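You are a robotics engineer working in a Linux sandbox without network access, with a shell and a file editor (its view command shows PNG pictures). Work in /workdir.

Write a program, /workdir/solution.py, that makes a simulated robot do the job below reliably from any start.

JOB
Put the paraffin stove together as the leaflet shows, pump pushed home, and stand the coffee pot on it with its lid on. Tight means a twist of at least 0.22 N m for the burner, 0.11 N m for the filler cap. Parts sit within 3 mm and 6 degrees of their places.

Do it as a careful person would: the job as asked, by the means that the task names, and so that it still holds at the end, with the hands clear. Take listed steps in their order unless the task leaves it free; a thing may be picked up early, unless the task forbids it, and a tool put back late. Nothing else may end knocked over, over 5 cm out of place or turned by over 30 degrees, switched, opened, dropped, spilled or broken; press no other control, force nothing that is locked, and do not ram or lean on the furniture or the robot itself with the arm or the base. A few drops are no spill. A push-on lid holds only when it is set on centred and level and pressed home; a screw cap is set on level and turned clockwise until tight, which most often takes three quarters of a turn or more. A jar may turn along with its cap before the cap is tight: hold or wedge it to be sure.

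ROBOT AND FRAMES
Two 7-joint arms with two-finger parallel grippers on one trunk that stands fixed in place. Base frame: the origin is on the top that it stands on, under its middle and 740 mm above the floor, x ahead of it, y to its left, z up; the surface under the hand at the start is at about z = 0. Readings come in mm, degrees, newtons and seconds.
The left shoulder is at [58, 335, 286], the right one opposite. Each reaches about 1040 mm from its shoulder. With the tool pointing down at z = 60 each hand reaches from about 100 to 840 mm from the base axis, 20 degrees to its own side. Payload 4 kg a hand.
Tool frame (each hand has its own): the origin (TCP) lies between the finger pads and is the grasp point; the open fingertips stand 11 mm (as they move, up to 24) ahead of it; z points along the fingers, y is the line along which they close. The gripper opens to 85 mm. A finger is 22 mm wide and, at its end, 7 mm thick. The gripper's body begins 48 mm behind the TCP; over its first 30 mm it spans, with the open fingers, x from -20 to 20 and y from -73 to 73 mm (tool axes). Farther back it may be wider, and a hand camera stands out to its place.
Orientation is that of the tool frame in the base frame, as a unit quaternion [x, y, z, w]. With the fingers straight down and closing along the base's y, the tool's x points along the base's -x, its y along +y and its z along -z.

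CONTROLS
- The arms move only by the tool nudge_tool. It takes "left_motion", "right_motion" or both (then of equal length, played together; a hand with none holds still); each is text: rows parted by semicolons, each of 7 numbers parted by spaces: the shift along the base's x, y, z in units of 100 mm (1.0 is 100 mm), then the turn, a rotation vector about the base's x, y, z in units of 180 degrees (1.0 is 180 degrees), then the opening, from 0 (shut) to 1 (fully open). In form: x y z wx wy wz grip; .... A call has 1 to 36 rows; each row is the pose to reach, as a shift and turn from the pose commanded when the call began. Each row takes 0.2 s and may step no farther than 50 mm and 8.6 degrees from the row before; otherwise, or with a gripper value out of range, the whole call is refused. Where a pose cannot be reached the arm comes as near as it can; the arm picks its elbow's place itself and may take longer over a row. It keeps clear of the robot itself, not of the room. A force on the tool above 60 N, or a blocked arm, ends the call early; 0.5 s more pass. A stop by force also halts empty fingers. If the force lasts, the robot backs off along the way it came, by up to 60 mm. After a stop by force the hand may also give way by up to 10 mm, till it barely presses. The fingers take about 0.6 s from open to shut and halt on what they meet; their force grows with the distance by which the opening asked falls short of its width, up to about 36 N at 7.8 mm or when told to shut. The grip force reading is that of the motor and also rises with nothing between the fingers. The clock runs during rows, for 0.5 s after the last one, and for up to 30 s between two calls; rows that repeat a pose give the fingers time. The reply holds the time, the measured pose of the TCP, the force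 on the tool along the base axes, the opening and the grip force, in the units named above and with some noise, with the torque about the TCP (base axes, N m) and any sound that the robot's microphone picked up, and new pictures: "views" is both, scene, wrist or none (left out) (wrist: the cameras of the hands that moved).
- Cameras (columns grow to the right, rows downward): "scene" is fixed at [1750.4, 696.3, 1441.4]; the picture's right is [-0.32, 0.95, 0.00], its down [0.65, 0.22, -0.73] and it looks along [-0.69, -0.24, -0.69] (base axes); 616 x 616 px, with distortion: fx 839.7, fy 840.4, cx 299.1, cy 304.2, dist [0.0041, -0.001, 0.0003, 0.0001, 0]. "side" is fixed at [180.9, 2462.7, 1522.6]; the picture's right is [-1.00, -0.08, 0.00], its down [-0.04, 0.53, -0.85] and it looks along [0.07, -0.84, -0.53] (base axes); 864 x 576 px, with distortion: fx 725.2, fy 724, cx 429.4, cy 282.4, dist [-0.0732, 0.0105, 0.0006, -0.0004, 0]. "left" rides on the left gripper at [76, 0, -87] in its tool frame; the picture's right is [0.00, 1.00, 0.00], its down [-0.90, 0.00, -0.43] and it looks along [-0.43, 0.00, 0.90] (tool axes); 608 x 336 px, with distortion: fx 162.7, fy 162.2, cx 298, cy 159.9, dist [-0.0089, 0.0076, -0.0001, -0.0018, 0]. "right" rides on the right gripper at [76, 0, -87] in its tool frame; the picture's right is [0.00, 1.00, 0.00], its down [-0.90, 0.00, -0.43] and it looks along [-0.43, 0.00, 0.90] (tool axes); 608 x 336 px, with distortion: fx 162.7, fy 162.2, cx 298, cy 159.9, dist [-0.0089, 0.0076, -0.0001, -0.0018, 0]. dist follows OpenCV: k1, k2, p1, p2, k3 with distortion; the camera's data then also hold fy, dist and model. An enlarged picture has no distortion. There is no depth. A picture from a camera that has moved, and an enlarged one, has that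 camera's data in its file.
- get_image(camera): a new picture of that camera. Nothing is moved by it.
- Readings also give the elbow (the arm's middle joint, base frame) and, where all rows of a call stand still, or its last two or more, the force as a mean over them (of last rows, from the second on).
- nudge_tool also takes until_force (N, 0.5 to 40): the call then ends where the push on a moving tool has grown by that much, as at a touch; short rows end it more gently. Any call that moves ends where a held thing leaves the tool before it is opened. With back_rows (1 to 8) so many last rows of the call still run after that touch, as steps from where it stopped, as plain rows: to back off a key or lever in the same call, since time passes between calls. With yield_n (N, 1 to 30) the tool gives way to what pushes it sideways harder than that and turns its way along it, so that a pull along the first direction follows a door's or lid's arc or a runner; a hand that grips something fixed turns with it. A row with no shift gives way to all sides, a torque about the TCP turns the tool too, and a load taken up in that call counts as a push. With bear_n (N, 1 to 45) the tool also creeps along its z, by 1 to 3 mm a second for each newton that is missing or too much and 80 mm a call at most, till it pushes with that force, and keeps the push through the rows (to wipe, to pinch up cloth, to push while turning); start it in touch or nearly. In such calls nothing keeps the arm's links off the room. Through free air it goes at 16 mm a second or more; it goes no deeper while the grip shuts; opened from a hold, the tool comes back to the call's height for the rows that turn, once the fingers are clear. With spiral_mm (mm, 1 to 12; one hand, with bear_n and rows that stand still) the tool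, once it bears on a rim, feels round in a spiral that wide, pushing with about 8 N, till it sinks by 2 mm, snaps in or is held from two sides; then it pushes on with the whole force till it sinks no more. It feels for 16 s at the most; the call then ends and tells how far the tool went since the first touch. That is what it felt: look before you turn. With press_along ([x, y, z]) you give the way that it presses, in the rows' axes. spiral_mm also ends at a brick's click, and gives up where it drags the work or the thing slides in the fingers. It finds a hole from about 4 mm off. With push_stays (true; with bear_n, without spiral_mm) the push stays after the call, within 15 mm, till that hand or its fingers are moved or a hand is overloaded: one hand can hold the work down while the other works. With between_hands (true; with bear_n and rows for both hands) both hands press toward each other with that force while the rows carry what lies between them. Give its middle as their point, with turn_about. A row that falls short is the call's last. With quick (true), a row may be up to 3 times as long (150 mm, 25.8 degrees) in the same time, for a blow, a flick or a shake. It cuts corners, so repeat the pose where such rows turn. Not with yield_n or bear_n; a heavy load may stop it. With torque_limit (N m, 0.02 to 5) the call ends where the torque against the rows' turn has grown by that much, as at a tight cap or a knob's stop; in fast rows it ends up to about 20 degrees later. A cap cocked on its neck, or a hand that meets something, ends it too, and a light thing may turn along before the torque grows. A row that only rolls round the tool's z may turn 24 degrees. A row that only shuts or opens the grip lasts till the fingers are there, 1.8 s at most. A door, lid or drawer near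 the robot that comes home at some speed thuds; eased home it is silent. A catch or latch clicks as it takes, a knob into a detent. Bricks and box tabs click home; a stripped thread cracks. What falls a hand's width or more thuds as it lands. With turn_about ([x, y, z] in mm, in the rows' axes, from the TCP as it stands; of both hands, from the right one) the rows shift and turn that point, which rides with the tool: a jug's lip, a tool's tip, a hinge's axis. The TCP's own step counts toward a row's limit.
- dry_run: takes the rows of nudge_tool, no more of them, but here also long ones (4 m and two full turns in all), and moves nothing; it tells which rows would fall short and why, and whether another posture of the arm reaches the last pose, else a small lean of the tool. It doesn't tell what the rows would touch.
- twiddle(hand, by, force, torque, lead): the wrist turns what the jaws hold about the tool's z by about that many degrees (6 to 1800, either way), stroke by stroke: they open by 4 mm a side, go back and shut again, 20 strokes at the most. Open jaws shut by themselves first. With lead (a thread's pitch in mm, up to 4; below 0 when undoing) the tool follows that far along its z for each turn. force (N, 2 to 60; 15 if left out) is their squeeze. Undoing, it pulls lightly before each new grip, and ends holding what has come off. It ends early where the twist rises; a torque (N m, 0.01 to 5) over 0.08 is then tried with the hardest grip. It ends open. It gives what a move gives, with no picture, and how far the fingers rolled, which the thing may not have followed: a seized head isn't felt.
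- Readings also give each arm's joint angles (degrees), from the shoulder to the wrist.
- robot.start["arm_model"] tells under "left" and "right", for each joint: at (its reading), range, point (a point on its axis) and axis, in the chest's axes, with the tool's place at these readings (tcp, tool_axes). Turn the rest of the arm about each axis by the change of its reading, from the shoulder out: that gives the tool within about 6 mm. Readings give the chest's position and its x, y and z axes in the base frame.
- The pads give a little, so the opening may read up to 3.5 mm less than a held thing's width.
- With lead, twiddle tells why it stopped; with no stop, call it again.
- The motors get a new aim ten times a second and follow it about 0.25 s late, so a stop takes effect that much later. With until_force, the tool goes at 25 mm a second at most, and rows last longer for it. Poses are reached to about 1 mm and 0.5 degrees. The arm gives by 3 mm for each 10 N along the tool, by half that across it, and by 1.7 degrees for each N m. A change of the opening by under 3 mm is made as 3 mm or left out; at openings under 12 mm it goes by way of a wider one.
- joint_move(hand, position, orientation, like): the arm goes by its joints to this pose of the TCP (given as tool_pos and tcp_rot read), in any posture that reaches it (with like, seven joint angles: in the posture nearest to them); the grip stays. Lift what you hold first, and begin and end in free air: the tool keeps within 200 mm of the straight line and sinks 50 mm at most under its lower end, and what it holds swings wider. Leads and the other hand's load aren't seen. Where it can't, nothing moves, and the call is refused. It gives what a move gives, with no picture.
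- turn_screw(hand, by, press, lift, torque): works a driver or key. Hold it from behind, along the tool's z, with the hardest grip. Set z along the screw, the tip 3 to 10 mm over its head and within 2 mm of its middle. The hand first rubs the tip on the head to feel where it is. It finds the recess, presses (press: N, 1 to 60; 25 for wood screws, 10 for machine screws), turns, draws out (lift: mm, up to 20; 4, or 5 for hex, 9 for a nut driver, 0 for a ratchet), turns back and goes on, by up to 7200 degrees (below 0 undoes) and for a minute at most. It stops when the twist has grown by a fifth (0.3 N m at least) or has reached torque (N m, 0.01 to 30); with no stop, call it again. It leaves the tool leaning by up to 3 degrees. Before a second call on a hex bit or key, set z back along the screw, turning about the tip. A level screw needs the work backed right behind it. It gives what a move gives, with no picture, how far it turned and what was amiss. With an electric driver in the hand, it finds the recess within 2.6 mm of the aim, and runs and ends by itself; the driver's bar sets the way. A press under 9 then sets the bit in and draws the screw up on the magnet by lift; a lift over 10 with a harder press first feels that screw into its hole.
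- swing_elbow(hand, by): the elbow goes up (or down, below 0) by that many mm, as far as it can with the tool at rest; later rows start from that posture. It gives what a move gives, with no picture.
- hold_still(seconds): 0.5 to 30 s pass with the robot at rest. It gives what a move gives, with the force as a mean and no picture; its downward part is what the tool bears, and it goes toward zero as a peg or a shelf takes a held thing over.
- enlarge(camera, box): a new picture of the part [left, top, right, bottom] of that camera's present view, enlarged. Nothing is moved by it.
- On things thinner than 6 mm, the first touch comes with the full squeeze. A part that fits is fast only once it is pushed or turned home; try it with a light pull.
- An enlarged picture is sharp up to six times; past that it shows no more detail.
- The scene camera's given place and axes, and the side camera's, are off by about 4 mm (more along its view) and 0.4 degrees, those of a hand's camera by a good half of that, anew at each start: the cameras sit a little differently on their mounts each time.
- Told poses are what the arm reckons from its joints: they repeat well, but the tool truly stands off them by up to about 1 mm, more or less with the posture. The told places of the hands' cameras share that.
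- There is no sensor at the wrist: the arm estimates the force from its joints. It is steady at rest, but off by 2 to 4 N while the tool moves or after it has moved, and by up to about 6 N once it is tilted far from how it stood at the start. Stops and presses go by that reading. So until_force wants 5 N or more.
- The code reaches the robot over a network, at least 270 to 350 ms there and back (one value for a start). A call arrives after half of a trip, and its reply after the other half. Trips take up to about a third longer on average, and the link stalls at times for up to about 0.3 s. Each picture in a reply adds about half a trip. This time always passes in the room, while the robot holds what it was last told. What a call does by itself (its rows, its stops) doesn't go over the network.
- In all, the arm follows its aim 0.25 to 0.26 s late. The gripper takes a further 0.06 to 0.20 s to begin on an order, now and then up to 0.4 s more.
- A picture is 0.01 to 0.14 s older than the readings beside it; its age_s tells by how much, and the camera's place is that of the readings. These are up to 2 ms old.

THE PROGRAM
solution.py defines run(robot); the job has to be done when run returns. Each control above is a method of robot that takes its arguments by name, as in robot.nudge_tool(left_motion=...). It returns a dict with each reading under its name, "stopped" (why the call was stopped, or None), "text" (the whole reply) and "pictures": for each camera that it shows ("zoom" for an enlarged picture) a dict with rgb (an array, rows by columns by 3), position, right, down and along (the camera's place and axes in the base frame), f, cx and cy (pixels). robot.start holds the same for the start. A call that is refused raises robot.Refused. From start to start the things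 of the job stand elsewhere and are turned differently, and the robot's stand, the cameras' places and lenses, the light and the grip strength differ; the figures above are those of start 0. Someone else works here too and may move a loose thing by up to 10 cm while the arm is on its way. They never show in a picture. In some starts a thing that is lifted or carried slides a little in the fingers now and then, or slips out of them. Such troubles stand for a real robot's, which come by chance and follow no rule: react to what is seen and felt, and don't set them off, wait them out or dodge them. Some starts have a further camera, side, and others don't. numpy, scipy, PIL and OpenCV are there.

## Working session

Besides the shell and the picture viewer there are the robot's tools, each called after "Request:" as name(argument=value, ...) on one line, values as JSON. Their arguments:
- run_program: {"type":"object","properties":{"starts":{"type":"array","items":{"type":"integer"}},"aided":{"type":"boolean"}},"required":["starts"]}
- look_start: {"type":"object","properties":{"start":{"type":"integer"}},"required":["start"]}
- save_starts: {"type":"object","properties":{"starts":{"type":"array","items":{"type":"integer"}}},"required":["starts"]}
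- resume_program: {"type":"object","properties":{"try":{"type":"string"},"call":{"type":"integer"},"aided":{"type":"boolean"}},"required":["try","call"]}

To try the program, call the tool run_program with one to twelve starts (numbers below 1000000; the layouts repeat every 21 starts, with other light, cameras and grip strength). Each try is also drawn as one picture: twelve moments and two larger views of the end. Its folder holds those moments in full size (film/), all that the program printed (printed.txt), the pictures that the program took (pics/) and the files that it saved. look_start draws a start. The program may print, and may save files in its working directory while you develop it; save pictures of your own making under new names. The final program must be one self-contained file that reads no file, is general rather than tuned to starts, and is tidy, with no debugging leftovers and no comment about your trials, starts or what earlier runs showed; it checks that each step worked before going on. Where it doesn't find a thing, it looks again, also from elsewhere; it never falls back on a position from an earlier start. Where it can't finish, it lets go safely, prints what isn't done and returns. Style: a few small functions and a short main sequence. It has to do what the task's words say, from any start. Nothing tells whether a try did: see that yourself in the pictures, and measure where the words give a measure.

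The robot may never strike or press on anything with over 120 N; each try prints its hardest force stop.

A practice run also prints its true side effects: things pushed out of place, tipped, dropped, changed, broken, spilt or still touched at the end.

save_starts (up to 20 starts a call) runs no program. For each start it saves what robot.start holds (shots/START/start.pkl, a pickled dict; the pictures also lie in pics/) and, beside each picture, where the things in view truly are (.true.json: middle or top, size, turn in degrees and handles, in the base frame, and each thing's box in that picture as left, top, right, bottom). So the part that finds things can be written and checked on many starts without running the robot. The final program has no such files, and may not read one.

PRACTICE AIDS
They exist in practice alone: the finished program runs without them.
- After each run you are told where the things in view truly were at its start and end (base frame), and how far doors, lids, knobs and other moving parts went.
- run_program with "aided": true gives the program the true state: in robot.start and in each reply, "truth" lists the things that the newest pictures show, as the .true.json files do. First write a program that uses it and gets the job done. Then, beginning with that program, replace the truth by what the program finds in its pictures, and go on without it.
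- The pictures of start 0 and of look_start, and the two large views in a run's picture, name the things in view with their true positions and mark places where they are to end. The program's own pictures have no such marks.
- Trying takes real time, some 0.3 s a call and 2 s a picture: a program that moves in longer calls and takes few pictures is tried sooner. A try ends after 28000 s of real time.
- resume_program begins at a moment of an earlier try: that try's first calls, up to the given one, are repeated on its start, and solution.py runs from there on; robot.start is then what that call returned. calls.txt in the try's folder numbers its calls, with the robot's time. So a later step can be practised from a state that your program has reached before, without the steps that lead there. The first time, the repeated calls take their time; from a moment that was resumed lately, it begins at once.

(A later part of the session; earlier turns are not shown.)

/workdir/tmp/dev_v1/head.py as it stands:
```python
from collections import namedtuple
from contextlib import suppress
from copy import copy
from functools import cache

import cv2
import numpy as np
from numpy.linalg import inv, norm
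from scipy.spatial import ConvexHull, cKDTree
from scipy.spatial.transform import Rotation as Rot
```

```bash
cd /workdir && cat dev/head.py dev/geo.py dev/vision.py dev/motion.py
```

```text
from collections import Counter, namedtuple
from contextlib import suppress
from copy import copy
from functools import cache, cached_property, partial
from itertools import compress

import cv2
import numpy as np
from numpy.linalg import inv, norm
from scipy.spatial import ConvexHull, cKDTree
from scipy.spatial.transform import Rotation as Rot

# ---------------------------------------------------------------- geometry

X, Y, Z = np.eye(3)


def unit(v):
    return v / (np.linalg.norm(v, axis=-1, keepdims=True) + 1e-12)


def frame(p=(0, 0, 0), R=np.eye(3)):
    T = np.eye(4)
    T[:3, :3], T[:3, 3] = R, p
    return T


def shift(x=0, y=0, z=0):
    return frame((x, y, z))


def turn(axis, degrees):
    return frame(R=Rot.from_rotvec(unit(np.asarray(axis, float)) * np.radians(degrees)).as_matrix())


def apply(T, points):
    return np.asarray(points, float) @ T[:3, :3].T + T[:3, 3]


def grid(x=0, y=0, z=0, step=2):
    """Shifts in those steps, up to those distances either way."""
    axes = [np.arange(-(reach // step), reach // step + 1) * step for reach in (x, y, z)]
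    return np.array([frame(p) for p in np.stack(np.meshgrid(*axes), -1).reshape(-1, 3)])


def turns(axis, reach, step):
    """Turns in those steps, up to that angle either way."""
    return np.array([turn(axis, angle) for angle in np.arange(-(reach // step), reach // step + 1) * step])


def product(A, B):
    """Each pose of A followed by each of B."""
    return (A[:, None] @ B).reshape(-1, 4, 4)


def exact(T):
    """The pose in full precision, with its axes made square."""
    return frame(T[:3, 3], Rot.from_matrix(T[:3, :3]).as_matrix())


def twisted(T, v):
    """T after a small shift v[:3] and turn v[3:] (radians) in its own axes."""
    return T @ frame(v[:3], Rot.from_rotvec(v[3:]).as_matrix())


def between(A, B, fraction):
    swing = Rot.from_matrix(B[:3, :3] @ A[:3, :3].T).as_rotvec()
    return frame(A[:3, 3] + fraction * (B[:3, 3] - A[:3, 3]), Rot.from_rotvec(fraction * swing).as_matrix() @ A[:3, :3])


def apart(A, B):
    """Distance (mm) and angle (degrees) between two poses."""
    return norm(A[:3, 3] - B[:3, 3]), np.degrees(Rot.from_matrix(A[:3, :3].T @ B[:3, :3]).magnitude())


def tilt(T):
    """Degrees by which the z axis of a pose (or of each of an array of poses) is off the vertical."""
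    return np.degrees(np.arccos(np.minimum(1, np.abs(T[..., 2, 2]))))


def heading(T):
    """Degrees by which the x axis of a pose is turned about the vertical."""
    return np.degrees(np.arctan2(T[1, 0], T[0, 0]))


def lathe(*profile, n=32):
    """Corners of a round body from its (radius, height) pairs."""
    a = np.arange(n) * 2 * np.pi / n
    return np.vstack([np.c_[r * np.cos(a), r * np.sin(a), np.full(n, z)] for r, z in profile])


def box(x0, x1, y0, y1, z0, z1):
    return np.array([(x, y, z) for x in (x0, x1) for y in (y0, y1) for z in (z0, z1)], float)


def plate(outline, thickness):
    return np.array([(x, y, z) for x, z in outline for y in (-thickness / 2, thickness / 2)], float)


def rod(a, b, r0, r1=None):
    a, b = np.asarray(a, float), np.asarray(b, float)
    R = Rot.align_vectors([b - a], [Z])[0].as_matrix()
    return apply(frame(a, R), lathe((r0, 0), (r1 or r0, np.linalg.norm(b - a)), n=12))


def oblong(x0, x1, y0, y1, z):
    return np.array([(x0, y0, z), (x1, y0, z), (x1, y1, z), (x0, y1, z)], float)


def surface_points(a, b, c):
    n = int(max(norm(b - a), norm(c - a), norm(c - b)) / 4) + 1
    i, j = np.triu_indices(n + 1)
    return a + np.outer(i / n, b - a) + np.outer(1 - j / n, c - a)


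def thinned(points, cell):
    return points[np.unique(np.floor(points / cell), axis=0, return_index=True)[1]]


class Shape:
    """A thing made of convex pieces; loops are further edges on upward faces (holes, rims).
    Shaky pieces take up room and hide things, but their edges are not relied on."""

    def __init__(self, firm, loops=(), step=1.5, symmetric=False, shaky=()):
        self.firm, self.shaky, self.pieces, self.loops, edges = list(firm), list(shaky), [*firm, *shaky], list(loops), []
        self.planes = [np.unique(ConvexHull(corners).equations.round(4), axis=0) for corners in self.pieces]
        for corners in firm:
            hull = ConvexHull(corners)
            normals = hull.equations[:, :3]
            for i, (face, others) in enumerate(zip(hull.simplices, hull.neighbors)):
                for k, j in enumerate(others):
                    if j > i and normals[i] @ normals[j] < 0.9999:
                        edges.append((*corners[np.delete(face, k)], normals[i], normals[j]))
        for loop in loops:
            up = unit(np.cross(loop, np.roll(loop, -1, 0)).sum(0))
            edges += [(a, b, up, 0 * up) for a, b in zip(loop, np.roll(loop, -1, 0))]
        a, b, n1, n2 = np.array(edges).transpose(1, 0, 2)
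        length = np.linalg.norm(b - a, axis=1)
        count = np.maximum(1, np.rint(length / step)).astype(int)
        of = np.repeat(np.arange(len(a)), count)
        along = np.concatenate([(np.arange(c) + 0.5) / c for c in count])[:, None]
        self.points, self.tangents = a[of] + along * (b - a)[of], unit(b - a)[of]
        self.n1, self.n2, self.length = n1[of], n2[of], (length / count)[of]
        self.crease = (self.n1 * self.n2).sum(1) < 0.6
        self.corners = np.vstack(self.pieces)
        low, high = self.corners.min(0), self.corners.max(0)
        self.middle, self.radius, self.symmetric, self.samples = (low + high) / 2, norm(high - low) / 2, symmetric, {}
        self.flip = frame(self.middle) @ turn(X, 180) @ frame(-self.middle)
        self.marks = np.array([low, high, low * [1, 0, 0] + high * [0, 1, 1]])
        if symmetric:
            self.marks = self.middle + np.outer([-0.7, 0.7], self.radius * Z)

    @cached_property
    def skin(self):
        """Points all over the surface."""
        return thinned(np.vstack([surface_points(*piece[face]) for piece in self.pieces for face in ConvexHull(piece).simplices]), 4)

    def joined(self, other, *poses):
        """This shape together with another one in each of the poses."""
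        return Shape(self.firm + [apply(pose, piece) for pose in poses for piece in other.pieces],
                     self.loops + [apply(pose, loop) for pose in poses for loop in other.loops], shaky=self.shaky)

    def carrying(self, other, pose):
        """This shape together with another one that may sway about that pose."""
        return Shape(self.firm, self.loops, shaky=self.shaky + [apply(pose, piece) for piece in other.pieces])

    def hides(self, eye, points):
        """Which points lie behind or within the shape, seen from the eye (all in its own frame)."""
        hidden = np.zeros(len(points), bool)
        for planes in self.planes:
            start = planes[:, :3] @ eye + planes[:, 3] + 0.15
            rate = (points - eye) @ planes[:, :3].T
            t = -start / np.where(np.abs(rate) < 1e-9, 1e-9, rate)
            enter = np.where(rate <= -1e-9, t, 0).max(1)
            hidden |= enter < np.minimum(1, np.where(rate > -1e-9, t, 1).min(1))
        return hidden

    def edges(self, eye):
        """Indices of the edge points that the eye sees, and which of them are on an outline."""
        ray = unit(eye - self.points)
        f1, f2 = (ray * self.n1).sum(1), (ray * self.n2).sum(1)
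        outline = f1 * f2 < 0
        index = np.flatnonzero(outline | (self.crease & (np.maximum(f1, f2) > 0.1)))
        index = index[~self.hides(eye, self.points[index])]
        return index, outline[index]

    def sample(self, key, eye, count):
        """Indices of that many points spread over the edges that the eye sees; they are kept for eyes of the same key."""
        if (key, count) not in self.samples:
            index, outline = self.edges(eye)
            weight = np.cumsum(self.length[index] * np.where(outline, 1, 0.5))
            self.samples[key, count] = index[np.searchsorted(weight, (np.arange(count) + 0.5) / count * weight[-1])]
        return self.samples[key, count]

    def lying(self, tip):
        """Its pose on a table when it is tipped by that rotation vector (degrees)."""
        return shift(z=max(0, -apply(turn(tip, norm(tip)), self.corners)[:, 2].min())) @ turn(tip, norm(tip))

    def grounded(self, pose):
        """The pose laid exactly on the table, where the side under the tipped shape's middle very nearly lies on it."""
        sides, middle = ConvexHull(apply(pose, self.corners)).equations, frame(apply(pose, self.middle))
        lowest = sides[(sides[:, 2] / (sides @ middle[:, 3])).argmax(), :3]
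        level = middle @ frame(R=Rot.align_vectors([-Z], [lowest])[0].as_matrix()) @ inv(middle) @ pose
        level = shift(z=-min(level[2, 3], apply(level, self.corners)[:, 2].min())) @ level
        return level if tilt(pose) > 0.01 and lowest[2] < -0.99 and abs((level - pose)[2] @ [*self.middle, 1]) < 2.5 else pose
# ---------------------------------------------------------------- fitting shapes to pictures

class View:
    """An enlarged picture from a hand's camera; mount is that camera's correction (shared, 4 x 4)."""

    def __init__(self, picture, mount):
        axes = np.c_[picture["right"], picture["down"], picture["along"]]
        self.told = frame(picture["position"], Rot.from_matrix(axes).as_matrix())
        self.mount, self.f, self.centre = mount, picture["f"], np.array([picture["cx"], picture["cy"]])
        self.rgb, self.size = picture["rgb"], np.array(picture["rgb"].shape[1::-1])
        self.lab = cv2.GaussianBlur(cv2.cvtColor(np.float32(self.rgb) / 255, cv2.COLOR_RGB2Lab), (0, 0), 0.7)
        self.blockers, self.overlooked = [], []

    @property
    def pose(self):
        return self.told @ self.mount

    def project(self, points):
        local = apply(inv(self.pose), points)
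        return self.centre + self.f * local[..., :2] / np.maximum(local[..., 2:], 1)

    def within(self, pixels, margin=3):
        return ((pixels > margin) & (pixels < self.size - 1 - margin)).all(-1)

    def open_pixels(self):
        """A mask of the pixels that lie inside the picture's border and away from the pieces that are to be overlooked."""
        mask = np.zeros(self.size[::-1], np.uint8)
        mask[2:-2, 2:-2] = 1
        for piece in self.overlooked:
            cv2.fillConvexPoly(mask, cv2.convexHull(np.int32(self.project(piece).clip(-1e4, 1e4))), 0)
        return cv2.erode(mask, np.ones((11, 11)))

    def clear(self, points):
        """Which points are in the picture and not behind something known."""
        clear = self.within(self.project(points))
        for shape, pose in self.blockers:
            clear[clear] = ~shape.hides(apply(inv(pose), self.pose[:3, 3]), apply(inv(pose), points[clear]))
        return clear


def pick_from(image, pixels):
    """Interpolated values of an image at an array (n, m, 2) of pixels."""
    return cv2.remap(image, np.float32(pixels), None, cv2.INTER_LINEAR, borderMode=cv2.BORDER_REPLICATE)


class Trace:
    """The edge points of a shape in one view, and the picture's edges near each of them."""

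    def __init__(self, shape, pose, view, reach):
        eye = apply(inv(pose), view.pose[:3, 3])
        index, outline = shape.edges(eye)
        keep = view.clear(apply(pose, shape.points[index]))
        index, outline = index[keep], outline[keep]
        self.view, self.local = view, shape.points[index]
        world = apply(pose, self.local)
        self.pixels = view.project(world)
        self.scale = view.f / max(30, apply(inv(view.pose), pose[:3, 3])[2])
        step = view.project(apply(pose, self.local + 0.1 * shape.tangents[index])) - self.pixels
        self.tangent = unit(step)
        self.normal = self.tangent[:, ::-1] * [1, -1]
        self.weight = shape.length[index] * norm(step, axis=1) * 10 / self.scale * np.where(outline, 1, 0.5)
        self.offsets = self.strength = np.zeros((0, 1))
        if len(index):
            self.find_edges(int(reach * self.scale) + 3)

    def find_edges(self, half):
        s = np.arange(-half, half + 1.0)
        line = self.pixels[:, None] + s[:, None] * self.normal[:, None]
        lab = sum(pick_from(self.view.lab, line + k * self.tangent[:, None]) for k in (-2, -1, 0, 1, 2)) / 5
        g = norm(lab[:, 2:] - lab[:, :-2], axis=2) / 2
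        before, here, after = g[:, :-2], g[:, 1:-1], g[:, 2:]
        peak = (here > before) & (here >= after)
        self.offsets = s[2:-2] + 0.5 * (before - after) / np.minimum(before - 2 * here + after, -1e-6) * peak
        self.strength = peak * here ** 2 / (here ** 2 + 1.5 ** 2) * (0.7 + 0.3 * here / (here + 5))

    def residuals(self, pose, sigma):
        """Distance (px) from each point to the edges near it, and how well each is matched (0 to 1)."""
        moved = ((self.view.project(apply(pose, self.local)) - self.pixels) * self.normal).sum(1)
        gap = self.offsets - moved[:, None]
        near = self.strength * np.exp(-0.5 * (gap / max(0.8, sigma * self.scale)) ** 2)
        return (near * gap).sum(1) / (near.sum(1) + 1e-9), near.max(1)

    def slopes(self, pose):
        """How the points move along their normals with a twist of the shape, and of the camera."""
        camera = self.view.pose
        p = apply(inv(camera) @ pose, self.local)
        g = np.c_[self.normal, -(self.normal * p[:, :2]).sum(1) / p[:, 2]] * self.view.f / p[:, 2:]
        h = g @ camera[:3, :3].T @ pose[:3, :3]
        return np.c_[h, np.cross(self.local, h)], -np.c_[g, np.cross(p, g)]


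def refine(shape, pose, views, spread, reach=2.0, about=None, mount=None, play=0):
    """Fits a pose to the views; spread is how far (mm, degrees) each of its six freedoms may be off, in its own axes
    or in those of the pose "about". With mount, that camera correction is fitted as well, within about play mm.
    Gives the pose and the share of its edges that were found."""
    spread = np.r_[spread, np.multiply([1, 1, 1, 0.1, 0.1, 0.1], play)]
    axes = np.eye(12)
    if about is not None:
        own = inv(about) @ pose
        axes[:3, :3] = axes[3:6, 3:6] = own[:3, :3]
        axes[:3, 3:6] = np.cross(own[:3, 3], own[:3, :3].T).T
    axes /= (spread * np.tile([1, 1, 1] + [np.pi / 180] * 3, 2) + 1e-5)[:, None]
    prior, total = axes.T @ axes, np.zeros(12)
    for start, end in ((reach / 2, reach / 4), (reach / 4, 0.2)):
        traces = [t for t in (Trace(shape, pose, view, 2.5 * start) for view in views) if len(t.local)]
        for sigma in np.geomspace(start, end, 8):
            H, b = prior, -prior @ total
            for trace in traces:
                gap, match = trace.residuals(pose, sigma)
                J = np.hstack(trace.slopes(pose))
                w = trace.weight * match / (match + 0.2) / (3 * trace.scale * max(sigma, 0.3)) ** 2
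                H, b = H + J.T @ (J * w[:, None]), b + J.T @ (w * gap)
            step = np.linalg.solve(H, b)
            total += step
            pose = twisted(pose, step[:6])
            if mount is not None:
                mount[:] = twisted(mount, step[6:])
< truncated lines 323-539 >
...(arm, 1)], 1), np.r_[local[:, 3], np.full(len(arm), 52)]

    def body_points(self, *tools):
        """Points round the arm as it stands now, or with its tool in each of the given poses."""
        centres, radii = self.spheres(self.inverse(np.array(tools)) if tools else self.posture[None], self.opening, True)
        radii = np.where(radii > 45, LINK_ROOM, radii)
        return ball_points(np.vstack([part for c in centres for part in (np.c_[c, radii], chain(c[-1], self.shoulder, LINK_ROOM, 5))]))

    def outline(self):
        """The arm's links, as far as they block a view."""
        (elbow,), (wrist,), (pose,) = self.forward(self.posture[None])
        joints = [self.shoulder * [1, 1, 0], self.shoulder, elbow, wrist, apply(pose, -130 * Z)]
        return Shape([rod(a, b, 48) for a, b in zip(joints, joints[1:])], step=500)

    def clearance(self, postures, obstacles, opening=None, load=False):
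        """The least gap (mm, up to 40) to the obstacles and the wall in each posture; below 0 where it meets the table."""
        centres, radii = self.spheres(postures, self.opening if opening is None else opening, load)
        gaps = np.empty(centres.shape[:2])
        for group in (radii < 15, radii >= 15):
            gaps[:, group] = obstacles.query(centres[:, group], distance_upper_bound=radii[group].max() + 40)[0]
        if self.cell.wall is not None:
            gaps = np.minimum(gaps, self.cell.wall[2] - centres[..., :2] @ self.cell.wall[:2])
        height = centres[..., 2] - radii
        gaps = np.minimum(gaps - radii, np.where(radii > 4, height, np.where(height < 0.5, -1, 40)))
        return np.minimum(gaps.min(1), 40)

    def raised(self, posture, height):
        """The posture with the tool at least this high, as far as the arm allows."""
        _, (wrist,), (pose,) = self.forward(posture[None])
        x, y, z = wrist - self.shoulder
        z = min(620, z + max(0, height - pose[2, 3]))
        scale = min(1, np.sqrt(max((self.upper + self.fore - 25) ** 2 - z * z, 1)) / np.hypot(x, y))
        result = self.inverse((frame(self.shoulder + [scale * x, scale * y, z] - wrist) @ pose)[None])[0]
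        if np.abs(result - posture)[[4, 6]].max() > 100:
            result[4:] = posture[4:]
        return np.clip(result, *JOINT_LIMITS.T)

    def route(self, goal):
        """Postures along a clear way from the present one to the goal, or None."""
        obstacles = self.cell.obstacles(extra=self.other.body_points())
        start, ends = self.posture, np.array([self.posture, goal])
        at_ends, places = self.clearance(ends, obstacles, load=True), self.forward(ends)[2][:, :3, 3]

        def clear(corners, wanted=12):
            postures = sweep(corners, [2, 2, 2, 2, 3.5, 3.5, 8])
            from_ends = norm(self.forward(postures)[2][:, None, :3, 3] - places, axis=2)
            near_ends = (at_ends - 1 - (wanted < 20) * at_ends.clip(0) / 3 + wanted * from_ends / 200).min(1)
            return (self.clearance(postures, obstacles, load=True) >= np.minimum(wanted, near_ends)).all()

        ways = [[start, goal]] + [[start, self.raised(start, z), self.raised(goal, z), goal] for z in (160, 230, 300, 370, 440, 520)]
        return next((way for wanted in (30, 15) for way in ways if clear(way, wanted)), None) or explore(start, goal, self.trail[:-9:-1], clear)


def sweep(corners, steps):
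    """Postures along straight lines between the given ones, no further apart than the steps."""
    lines = [np.linspace(a, b, int(np.abs((b - a) / steps).max()) + 2)[1:] for a, b in zip(corners, corners[1:])]
    return np.vstack([corners[0], *lines])


def explore(start, goal, trail, clear):
    """A way between two postures, or None: trees of random steps grow from the goal and from the trail that led to the start."""
    trees, random, weights = ([[start]], [[goal]]), np.random.default_rng(0), [1, 1, 0, 1, 0.5, 0.5, 0.2]
    for posture in trail:
        if clear([trees[0][-1][-1], posture]):
            trees[0].append(trees[0][-1] + [posture])
    for i in range(1500):
        tree, other = trees[i % 2], trees[1 - i % 2]
        aim = random.uniform((-120, -30, 0, 30, -80, 15, -160), (120, 60, 0, 135, 80, 110, 160))
        if i % 4 > 1:
            aim = np.clip(random.normal(tree[random.integers(len(tree))][-1], (25, 15, 0, 15, 25, 25, 40)), *0.97 * JOINT_LIMITS.T)
        branch = min(tree, key=lambda way: norm((way[-1] - aim) * weights))
        tip = branch[-1] + (aim - branch[-1]) * min(1, random.uniform(5, 50) / norm((aim - branch[-1]) * weights))
        if clear([branch[-1], tip]):
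            tree.append(branch + [tip])
            nearest = min(other, key=lambda way: norm((way[-1] - tip) * weights))
            if clear([tip, nearest[-1]]):
                return shortened((branch + [tip] + nearest[::-1])[::-1 if i % 2 else 1], clear)
    return None


def shortened(way, clear):
    """The way without the corners that can be cut."""
    if len(way) < 3:
        return way
    return way[:1] + shortened(way[next((k for k in range(len(way) - 1, 1, -1) if clear([way[0], way[k]])), 1):], clear)


class Hand(Arm):
    """An arm's moves, its gripper and its camera. Its duty (parked, watching, holding) lasts until it moves."""

    def __init__(self, cell, side):
        super().__init__(cell, side)
        picture = cell.reading["pictures"][side]
        self.mount, self.duty, self.aim, self.grip, self.gape = np.eye(4), None, self.pose, FULL, FULL
        self.camera = inv(self.pose) @ View(picture, self.mount).told
        self.f, self.centre, self.size = picture["f"], np.array([picture["cx"], picture["cy"]]), np.array(picture["rgb"].shape[1::-1])

    def command(self, control, **arguments):
        """Any call that moves this hand. Gives why it was stopped, or None."""
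        stopped = self.cell.call(control, **arguments)["stopped"]
        self.duty, self.aim = None, self.pose
        if self.held:
            self.held.pose = self.pose @ self.in_hand
            if self.opening < max(0.5 * self.width, self.width - 8):
                thing, self.held = self.held, None
                raise thing.fell(self.cell.obstacles(thing))
        return stopped

    def hold(self, thing, grasp):
        """Notes what the fingers have shut on."""
        self.held, self.in_hand, self.as_taken, self.width = thing, inv(self.pose) @ thing.pose, inv(grasp.pose), self.opening

    def play(self, poses, **options):
        """One call of rows. Gives why it was stopped, or None."""
        here = self.aim
        rows = [(*(T[:3, 3] - here[:3, 3]) / 100, *Rot.from_matrix(T[:3, :3] @ here[:3, :3].T).as_rotvec() / np.pi, self.grip / FULL) for T in poses]
        options[f"{self.side}_motion"] = "; ".join(" ".join(f"{v:.5f}" for v in row) for row in rows)
        stopped = self.command("nudge_tool", **options)
        if not stopped and "bear_n" not in options:
            self.aim = poses[-1]
        return stopped

    def move(self, goal, step=30, **options):
        """A straight move, with rows of about that many mm. Gives why it was stopped, or None."""
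        distance, angle = apart(self.aim, goal)
        count = min(36, int(max(distance / step, angle / 6)) + 1)
        return self.play([between(self.aim, goal, (i + 1) / count) for i in range(count)], **options)

    def settle(self, goal, step=30):
        """A straight move in free air."""
        for _ in range(3):
            if self.move(goal, step):
                raise self.snagged(goal, "was stopped on its way")
            distance, angle = apart(self.pose, goal)
            if distance < 1.2 and angle < 0.8:
                return
            self.aim = self.pose
        if distance > 3 or angle > 2:
            raise self.snagged(goal, "didn't get where it should")

    def swing(self, start, goal, splits=3):
        """A move by the joints; where the robot refuses it, two shorter ones. Gives whether it got there."""
        (pose,), middle = self.forward(goal[None])[2], (start + goal) / 2
        try:
            stopped = self.command("joint_move", hand=self.side, position=pose[:3, 3].tolist(), like=(goal * self.signs).tolist(),
                                   orientation=Rot.from_matrix(pose[:3, :3]).as_quat().tolist())
        except Refused:
            log("   refused", start.round(), goal.round())  # dev
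            return splits > 0 and self.swing(start, middle, splits - 1) and self.swing(middle, goal, splits - 1)
        if stopped:
            raise self.snagged(pose, "was stopped on its way")
        self.aim = pose
        return True

    def take_posture(self, goal):
        """Goes to a posture by a clear way. Gives whether it got there."""
        way = self.route(goal)
        if way is None:
            return False
        corners = way[:1] + [after for before, after in zip(way, way[1:]) if np.abs(after - before).max() > 0.3]
        postures = sweep(corners, [50, 40, 60, 50, 70, 60, 170])
        self.trail += corners
        return all(self.swing(*pair) for pair in zip(postures, postures[1:]))

    def travel(self, goal):
        if not self.take_posture(self.inverse(goal[None])[0]):
            raise self.snagged(goal, "found no clear way")

        """Sets the fingers; the gape is their last opening other than shut."""
        if opening != self.grip:
            self.grip, self.gape = opening, opening or self.grip
            self.play([self.aim])

    def park(self, insist=True):
        """Takes the hand high up and outward, as far aside as the wall allows; the other one first, if need be."""
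        if self.duty == "parked":
            return
        bearings = range(0 if self.cell.wall is None else 60, -31, -15)
        postures = np.array([(self.outward * bearing, -5, 0, 60, 0, 105, 0) for bearing in bearings], float)
        roomy = self.clearance(postures, self.cell.obstacles(), FULL, load=True) >= 39
        if any(self.take_posture(posture) for posture in postures[roomy][:2]):
            self.duty = "parked"
        elif insist:
            self.other.park(False)
            self.park(False)
        else:
            raise Failed(f"the {self.side} arm found no way aside")

    def picture(self, middle=0, part=1):
        """That part of the camera's picture (by its width) round a pixel."""
        half = self.size / 2 * np.clip(part, 1 / 6, 1)
        middle = np.clip(middle, half, self.size - half)
        reply = self.cell.call("enlarge", camera=self.side, box=[int(v) for v in (*(middle - half), *(middle + half))])
        view = View(reply["pictures"]["zoom"], self.mount)
        for hand in self.cell.hands:
            fingers = finger_shape(round(hand.opening))
            view.blockers += [(fingers, hand.pose), (hand.outline(), np.eye(4))]
            view.overlooked += [apply(hand.pose, piece) for piece in fingers.pieces if hand is self]
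        return view

    def pixels_of(self, points):
        """Where the points lie in the camera's picture, and the pixels to a mm there."""
        local = apply(inv(self.pose @ self.camera @ self.mount), points)
        scale = self.f / np.maximum(local[:, 2:], 30)
        return self.centre + scale * local[:, :2], scale

    def zoom(self, points, margin=8):
        """An enlarged picture that holds the points, with a margin in mm."""
        pixels, scale = self.pixels_of(points)
        low, high = (pixels - margin * scale).min(0), (pixels + margin * scale).max(0)
        return self.picture((low + high) / 2, ((high - low) / self.size).max())

    def mosaic(self, points):
        """Pictures with about one pixel to a mm that hold as many of the points as are in view."""
        pixels, scale = self.pixels_of(points)
        pixels, part = pixels[((pixels > 0) & (pixels < self.size * [1, 0.75])).all(1)], np.clip(np.median(scale), 1 / 6, 1)
        tiles, counts = np.unique((pixels - pixels.min(0)) // (part * self.size), axis=0, return_counts=True)
        return [self.picture(pixels.min(0) + (tile + 0.5) * part * self.size, part) for tile in tiles[counts > counts.max() / 5]]

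    def go_see(self, point, distance, slant, seen=(), ignored=(), across=0 * X, busy=None):
        """Points the camera at a point from about slant degrees off the vertical, unlike the views already seen and
        square to the direction across. It keeps out of the other arm's way, or of the points that are busy."""
        aims = apply(self.camera, np.outer([distance, 1.5 * distance], unit(np.array([0, -0.28, 1]))))
        poses = product(frame(point) @ product(SPINS, turns(Y, 60, 10)), np.array([turn(Y, -5) @ DOWN @ frame(-aim) for aim in aims]))
        postures, cameras = self.inverse(poses), poses @ self.camera
        rays = unit(cameras[:, :3, 3] - point)
        cost = self.strain(postures) + np.abs(np.degrees(np.arccos(rays[:, 2])) - slant) / 12 + tilt(poses) / 60
        cost += np.abs(postures - self.posture).max(1) / 200 + 8 * (rays @ across) ** 2 + np.resize([0, 2], len(poses))
        for view in seen:
            cost += np.maximum(0, 2 * cameras[:, :3, 0] @ view.told[:3, 0]) + 3 * np.exp((rays @ unit(view.told[:3, 3] - point) - 1) / 0.1)
        arm = self.other.body_points()
        sight = point + rays[:, None] * np.arange(35, distance, 10)[:, None]
        cost += 6 * (self.cell.obstacles(*ignored, extra=arm).query(sight, distance_upper_bound=20)[0].min(1) < 14)
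        cost[self.clearance(postures, self.cell.obstacles(extra=arm if busy is None else busy), load=True) < 25] = np.inf
        return any(self.take_posture(postures[i]) for i in np.argsort(cost)[:4] if np.isfinite(cost[i]))


class Cell:
    """The robot's latest readings, what is known of the things around it, and how many parts are fitted."""

    def __init__(self, robot):
        self.robot, self.reading = robot, dict(robot.start)
        self.things, self.table, self.wall, self.fitted = [], None, None, 0
        self.hands = [Hand(self, side) for side in ("left", "right")]
        trunk = [chain((0, 0, 20), (0, 0, 100), 55, 4), chain((-40, 0, 110), (50, 0, 110), 35, 4), chain((0, 0, 100), (-100, 0, 820), 30, 30)]
        trunk += [chain(hand.shoulder * [1, 1, 0], hand.shoulder, LINK_ROOM, 12) for hand in self.hands]
        self.trunk = ball_points(np.vstack(trunk))

    def call(self, control, **arguments):
        try:
            reply = getattr(self.robot, control)(**arguments)
        except self.robot.Refused as reason:
            raise Refused(f"{control} was refused ({reason})") from None
        self.reading.update(reply)
        return reply

    def the(self, kind):
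        return next(thing for thing in self.things if thing.kind == kind)

    def obstacles(self, *ignored, extra=None):
        ignored += tuple(hand.held for hand in self.hands)
        clouds = [thing.skin for thing in self.things if thing not in ignored]
        return cKDTree(np.vstack([self.trunk, *clouds] + ([] if extra is None else [extra])))
```

```bash
cd /workdir && sed -n 112,190p dev/vision.py; sed -n 1,140p dev/motion.py
```

```text
                H, b = H + J.T @ (J * w[:, None]), b + J.T @ (w * gap)
            step = np.linalg.solve(H, b)
            total += step
            pose = twisted(pose, step[:6])
            if mount is not None:
                mount[:] = twisted(mount, step[6:])
    found = sum(t.weight @ t.residuals(pose, 0.4)[1] for t in traces)
    return pose, found / (sum(t.weight.sum() for t in traces) + 10)


def evidence(shape, pose, views):
    """How much more of the shape's edges the views show than they would by chance (mm)."""
    traces = (Trace(shape, pose, view, 1.5) for view in views)
    return sum(t.weight @ (t.residuals(pose, 0.4)[1] - 0.25) for t in traces if len(t.local))


def edge_maps(view, blur):
    """For each of eight directions, how clear an edge runs that way within blur pixels of each pixel."""
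    lab = cv2.GaussianBlur(view.lab, (0, 0), max(0.3, blur / 4))
    gx, gy = (cv2.Sobel(lab, cv2.CV_32F, dx, 1 - dx) / 8 for dx in (1, 0))
    xx, yy, xy = (gx * gx).sum(2), (gy * gy).sum(2), (gx * gy).sum(2)
    power, across = np.hypot(xx - yy, 2 * xy), np.arctan2(2 * xy, xx - yy)
    strength = power / (power + 1.5 ** 2) * (0.7 + 0.3 * power / (power + 25))
    strength *= (power > 0.5 * cv2.dilate(power, np.ones((3, 3)))) * view.open_pixels()
    disc = cv2.getStructuringElement(cv2.MORPH_ELLIPSE, (2 * round(blur) + 1,) * 2)
    maps = np.array([cv2.dilate(strength * np.maximum(0, -np.cos(across - k * np.pi / 4)) ** 3, disc) for k in range(8)], np.float32)
    maps -= 0.5 * np.roll(maps, 4, 0)
    return np.array([cv2.GaussianBlur(m, (0, 0), blur / 2) for m in maps])


def matches(shape, poses, view, maps, count):
    """How well about count of the shape's edge points lie on edges of the view, in each of many poses."""
    scores, middles = np.zeros(len(poses)), poses[:, :3, :3] @ np.float32(shape.middle) + poses[:, :3, 3]
    near = np.flatnonzero(view.within(view.project(middles), -shape.radius * view.f / max(30, view.pose[2, 3] - middles[0, 2])))
    local = np.float32(inv(view.pose)) @ np.float32(poses[near])
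    eyes = -np.einsum("nji,nj->ni", local[:, :3, :3], local[:, :3, 3])
    keys = np.round(6 * unit(eyes - shape.middle)) @ [1, 20, 400]
    order = np.argsort(keys)
    for group in np.split(order, np.flatnonzero(np.diff(keys[order])) + 1) if len(near) else ():
        index = shape.sample(keys[group[0]], eyes[group[len(group) // 2]], count)
        for part in np.array_split(group, 1 + len(group) * count // 50000):
            R = local[part, :3, :3].reshape(-1, 3)
            p, t = ((R @ np.float32(a[index].T)).reshape(len(part), 3, -1) for a in (shape.points, shape.tangents))
            p += local[part, :3, 3:]
            u, v = p[:, 0] / np.maximum(p[:, 2], 1), p[:, 1] / np.maximum(p[:, 2], 1)
            way = np.rint(np.arctan2(t[:, 1] - v * t[:, 2], t[:, 0] - u * t[:, 2]) * (8 / np.pi)).astype(int) % 8
            u, v = (np.clip(np.rint(view.f * w + float(c)), 0, int(n) - 1).astype(int) for w, c, n in zip((u, v), view.centre, view.size))
            scores[near[part]] = maps[way, v, u].mean(1)
    return scores


def search(shape, poses, views, slack, number):
    """That number of unlike poses which suit the views best, from many that lie about slack mm apart."""
    maps = []
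    for view in views:
        distance = np.median(norm(poses[:, :3, 3] - view.pose[:3, 3], axis=1))
        maps.append(edge_maps(view, max(1, 0.5 * slack * view.f / distance)))
    for count, kept in ((24, max(1500, len(poses) // 15)), (150, 1500)):
        scores = sum(matches(shape, poses, view, m, count) for view, m in zip(views, maps))
        poses = poses[np.argsort(-scores)[:kept]]
    marks, best = poses[:, :3, :3] @ shape.marks.T + poses[:, :3, 3:], []
    while len(poses) and len(best) < number:
        best.append(poses[0])
        unlike = norm(marks - marks[0], axis=1).max(1) > 2 * slack
        poses, marks = poses[unlike], marks[unlike]
    return best


def home_in(shape, pose, views):
    """A pose above the table that suits the views, found by ever finer random moves from a rough guess."""
    random, poses, count = np.random.default_rng(0), [pose], 6000
    for slack in (8, 8, 5, 3, 2):
        steps = slack * random.uniform(0.5, 4, (count, 1)) * random.normal(size=(2, count, 3))
        moves = np.tile(np.eye(4), (count, 1, 1))
        moves[:, :3, 3], moves[:, :3, :3] = steps[0], Rot.from_rotvec(steps[1] * 1.5 / shape.radius).as_matrix()
        poses = product(np.array(poses), frame(shape.middle) @ moves @ frame(-shape.middle))
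        poses[:, 2, 3] = np.maximum(poses[:, 2, 3], -(poses[:, 2, :3] @ thinned(shape.corners, 8).T).min(1))
        poses = search(shape, poses, views, slack, 5)
    return refine(shape, poses[0], views, np.full(6, 4), 3, frame(apply(poses[0], shape.middle)))[0]
# ---------------------------------------------------------------- the arms

DOWN = frame(R=np.diag([-1.0, 1, -1]))
FULL = 85.0
JOINT_LIMITS = np.array([(-173, 173), (-124, 124), (-173, 173), (12, 144), (-173, 173), (-116, 116), (-173, 173)])
LINK_ROOM = 68
LINK_MOMENTS, MOST_MOMENT = np.array([20.5, 9.2, 3.2]), 31.3


class Failed(Exception):
    """A step could not be done."""


class Refused(Failed):
    """The robot refused a call."""


def fingertip(opening):
    """How far the fingertips stand ahead of the TCP."""
    return np.sqrt(57.15 ** 2 - (opening / 2 - 5.5) ** 2) - 32.85


def hand_spheres(opening):
    """The gripper, its camera and the wrist as rows of x, y, z, radius in the tool frame."""
    tip, y = fingertip(opening), opening / 2
    finger = [(x, y + 3.5, tip - z, 3.5) for x in (-8, 0, 8) for z in (3, 11, 19)]
    finger += [(x, y + r, tip - z, r) for x in (-4, 4) for z, r in ((28, 8), (38, 10), (52, 13))]
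    finger += [(0, 0.6 * y + 27, -48, 14), (0, 27, -65, 20), (0, 53, -68, 20), (0, 40, -92, 26)]
    finger += [(78, 12, -99, 20), (78, 34, -99, 20)]
    body = [(0, 0, -68, 22), (0, 0, -112, 42), (50, 0, -120, 28), (0, 0, -165, 62)]
    body += [(0, 0, z, 48) for z in (-220, -265, -310)]
    return np.array(finger + [(x, -y, z, r) for x, y, z, r in finger] + body, float)


@cache
def finger_shape(opening):
    """The fingers and the palm, as far as they block the hand's camera."""
    tip, y = fingertip(opening), opening / 2
    finger = np.vstack([box(-11.5, 11.5, y - 0.5, y + 8, tip - 1, tip + 0.5), box(-14, 14, y - 0.5, y + 14, tip - 38, tip - 20)])
    link = np.vstack([box(-13, 13, y + 1, y + 24, tip - 50, tip - 39), box(-15, 15, 14, 66, -84, -72)])
    mirror = np.array([1, -1, 1])
    return Shape([finger, finger * mirror, link, link * mirror, box(-21, 21, -40, 40, -90, -54)], step=50)


def ball_points(spheres):
    a = np.arange(60)
    z = 1 - (2 * a + 1) / 60
    ball = np.c_[np.sqrt(1 - z * z) * np.cos(2.4 * a), np.sqrt(1 - z * z) * np.sin(2.4 * a), z]
    return (spheres[:, None, :3] + spheres[:, None, 3:] * ball).reshape(-1, 3)


def chain(a, b, radius, count):
    return np.c_[np.linspace(a, b, count), np.full(count, radius)]


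def beyond(value, start, scale):
    return np.maximum(0, value - start) / scale


class Arm:
    """The geometry of one arm. A posture is a row of seven joint angles, signed alike for both arms;
    planned postures keep the elbow straight above the line from the shoulder to the wrist."""

    def __init__(self, cell, side):
        model = cell.reading["arm_model"][side]
        points = np.array([*model["point"], model["tcp"]]) + cell.reading["chest position"]
        self.cell, self.side, self.shoulder = cell, side, np.r_[points[0, :2], points[1, 2]]
        self.upper, self.fore, self.length = norm(np.diff(points[[1, 3, 5, 7]], axis=0), axis=1)
        self.outward = np.sign(self.shoulder[1])
        self.signs = np.where([1, 0, 1, 0, 1, 0, 1], self.outward, 1) * [-1, 1, 1, 1, 1, 1, 1]
        self.held, self.in_hand, self.as_taken, self.width = None, None, None, 0
        self.trail, self.snags = [], []

    def read(self, name):
        return np.array(self.cell.reading[f"{self.side}_{name}"], float)

    @property
    def pose(self):
        return frame(self.read("tool_pos"), Rot.from_quat(self.read("tcp_rot")).as_matrix())

    @property
    def posture(self):
        return self.read("joint angles") * self.signs

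    @property
    def opening(self):
        return min(FULL, float(self.read("opening")))

    @property
    def other(self):
        return next(hand for hand in self.cell.hands if hand is not self)

    def forward(self, postures):
        """Elbow, wrist and tool pose for each posture."""
        upper = Rot.from_euler("ZYZ", postures[:, :3], degrees=True)
        fore = upper * Rot.from_euler("YZ", postures[:, 3:5], degrees=True)
        tool = fore * Rot.from_euler("YZ", postures[:, 5:] + [0, 180], degrees=True)
        elbow = self.shoulder + self.upper * upper.apply(Z)
        wrist = elbow + self.fore * fore.apply(Z)
        poses = np.tile(np.eye(4), (len(postures), 1, 1))
        poses[:, :3, :3], poses[:, :3, 3] = tool.as_matrix(), wrist + self.length * tool.apply(Z)
        return elbow, wrist, poses

    def inverse(self, poses):
        """The posture for each tool pose; it lies outside the joint limits where the pose is out of reach."""
        x, y, z = (poses[:, :3, 3] - self.length * poses[:, :3, 2] - self.shoulder).T
        bend = np.arccos(np.clip((x * x + y * y + z * z - self.upper ** 2 - self.fore ** 2) / (2 * self.upper * self.fore), -1, 1))
        lift = np.arctan2(np.hypot(x, y), z) - np.arctan2(self.fore * np.sin(bend), self.upper + self.fore * np.cos(bend))
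        bearing = np.arctan2(y, x)
        M = Rot.from_euler("ZY", np.c_[bearing, lift + bend]).as_matrix().transpose(0, 2, 1) @ poses[:, :3, :3]
        side = np.where(M[:, 0, 2] < -0.4 * np.abs(M[:, 1, 2]), -1, 1)
        roll, spin = np.arctan2(side * M[:, 1, 2], side * M[:, 0, 2]), np.arctan2(-side * M[:, 2, 1], side * M[:, 2, 0])
        return np.degrees(np.c_[bearing, lift, 0 * lift, bend, roll, side * np.arccos(np.clip(M[:, 2, 2], -1, 1)), spin])

    def moment(self, postures, weight):
        """The moment (N m) about the shoulder of the three links and of a weight (N) in the hand."""
        _, lift, _, bend, roll, wrist, _ = np.radians(postures).T
        outward = np.c_[np.sin(lift), np.sin(lift + bend), np.cos(wrist) * np.sin(lift + bend) + np.sin(wrist) * np.cos(roll) * np.cos(lift + bend)]
        return outward @ (LINK_MOMENTS + weight * np.array([self.upper, self.fore, self.length]) / 1000)

    def strain(self, postures, weight=0):
        """How awkward each posture is; infinite where it can't be taken or the arm has twice failed to take it."""
        (bearing, _, _, bend, _, wrist, spin), overload = np.abs(postures).T, self.moment(postures, weight) - MOST_MOMENT
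        strain = (beyond(-bend, -45, 15) + beyond(bend, 128, 8) + beyond(-wrist, -28, 10) + beyond(wrist, 102, 8)
                  + beyond(spin, 125, 30) + beyond(bearing, 100, 25) + beyond(overload, -1.5, 0.3))
        excess = np.maximum(JOINT_LIMITS[:, 0] - postures, postures - JOINT_LIMITS[:, 1]).max(1)
        snags = sum(np.abs(postures - snag).max(1) < 8 for snag in self.snags)
        return np.where((excess < 0) & (overload < 0) & (snags < 2), strain + beyond(excess, -8, 1.5) + 6 * snags, np.inf)

    def snagged(self, goal, what):
        self.snags.append(self.inverse(goal[None])[0])
        return Failed(f"the {self.side} hand {what}")

    def spheres(self, postures, opening, load=False):
        """The hand, (with load) what it holds, and the arm, as spheres in the base frame for each posture."""
        local = hand_spheres(opening)
        if load and self.held:
            skin = thinned(apply(self.in_hand, self.held.shape.skin), 14)
            local = np.vstack([local, np.c_[skin, np.full(len(skin), 5)]])
        elbow, wrist, poses = self.forward(postures)
```

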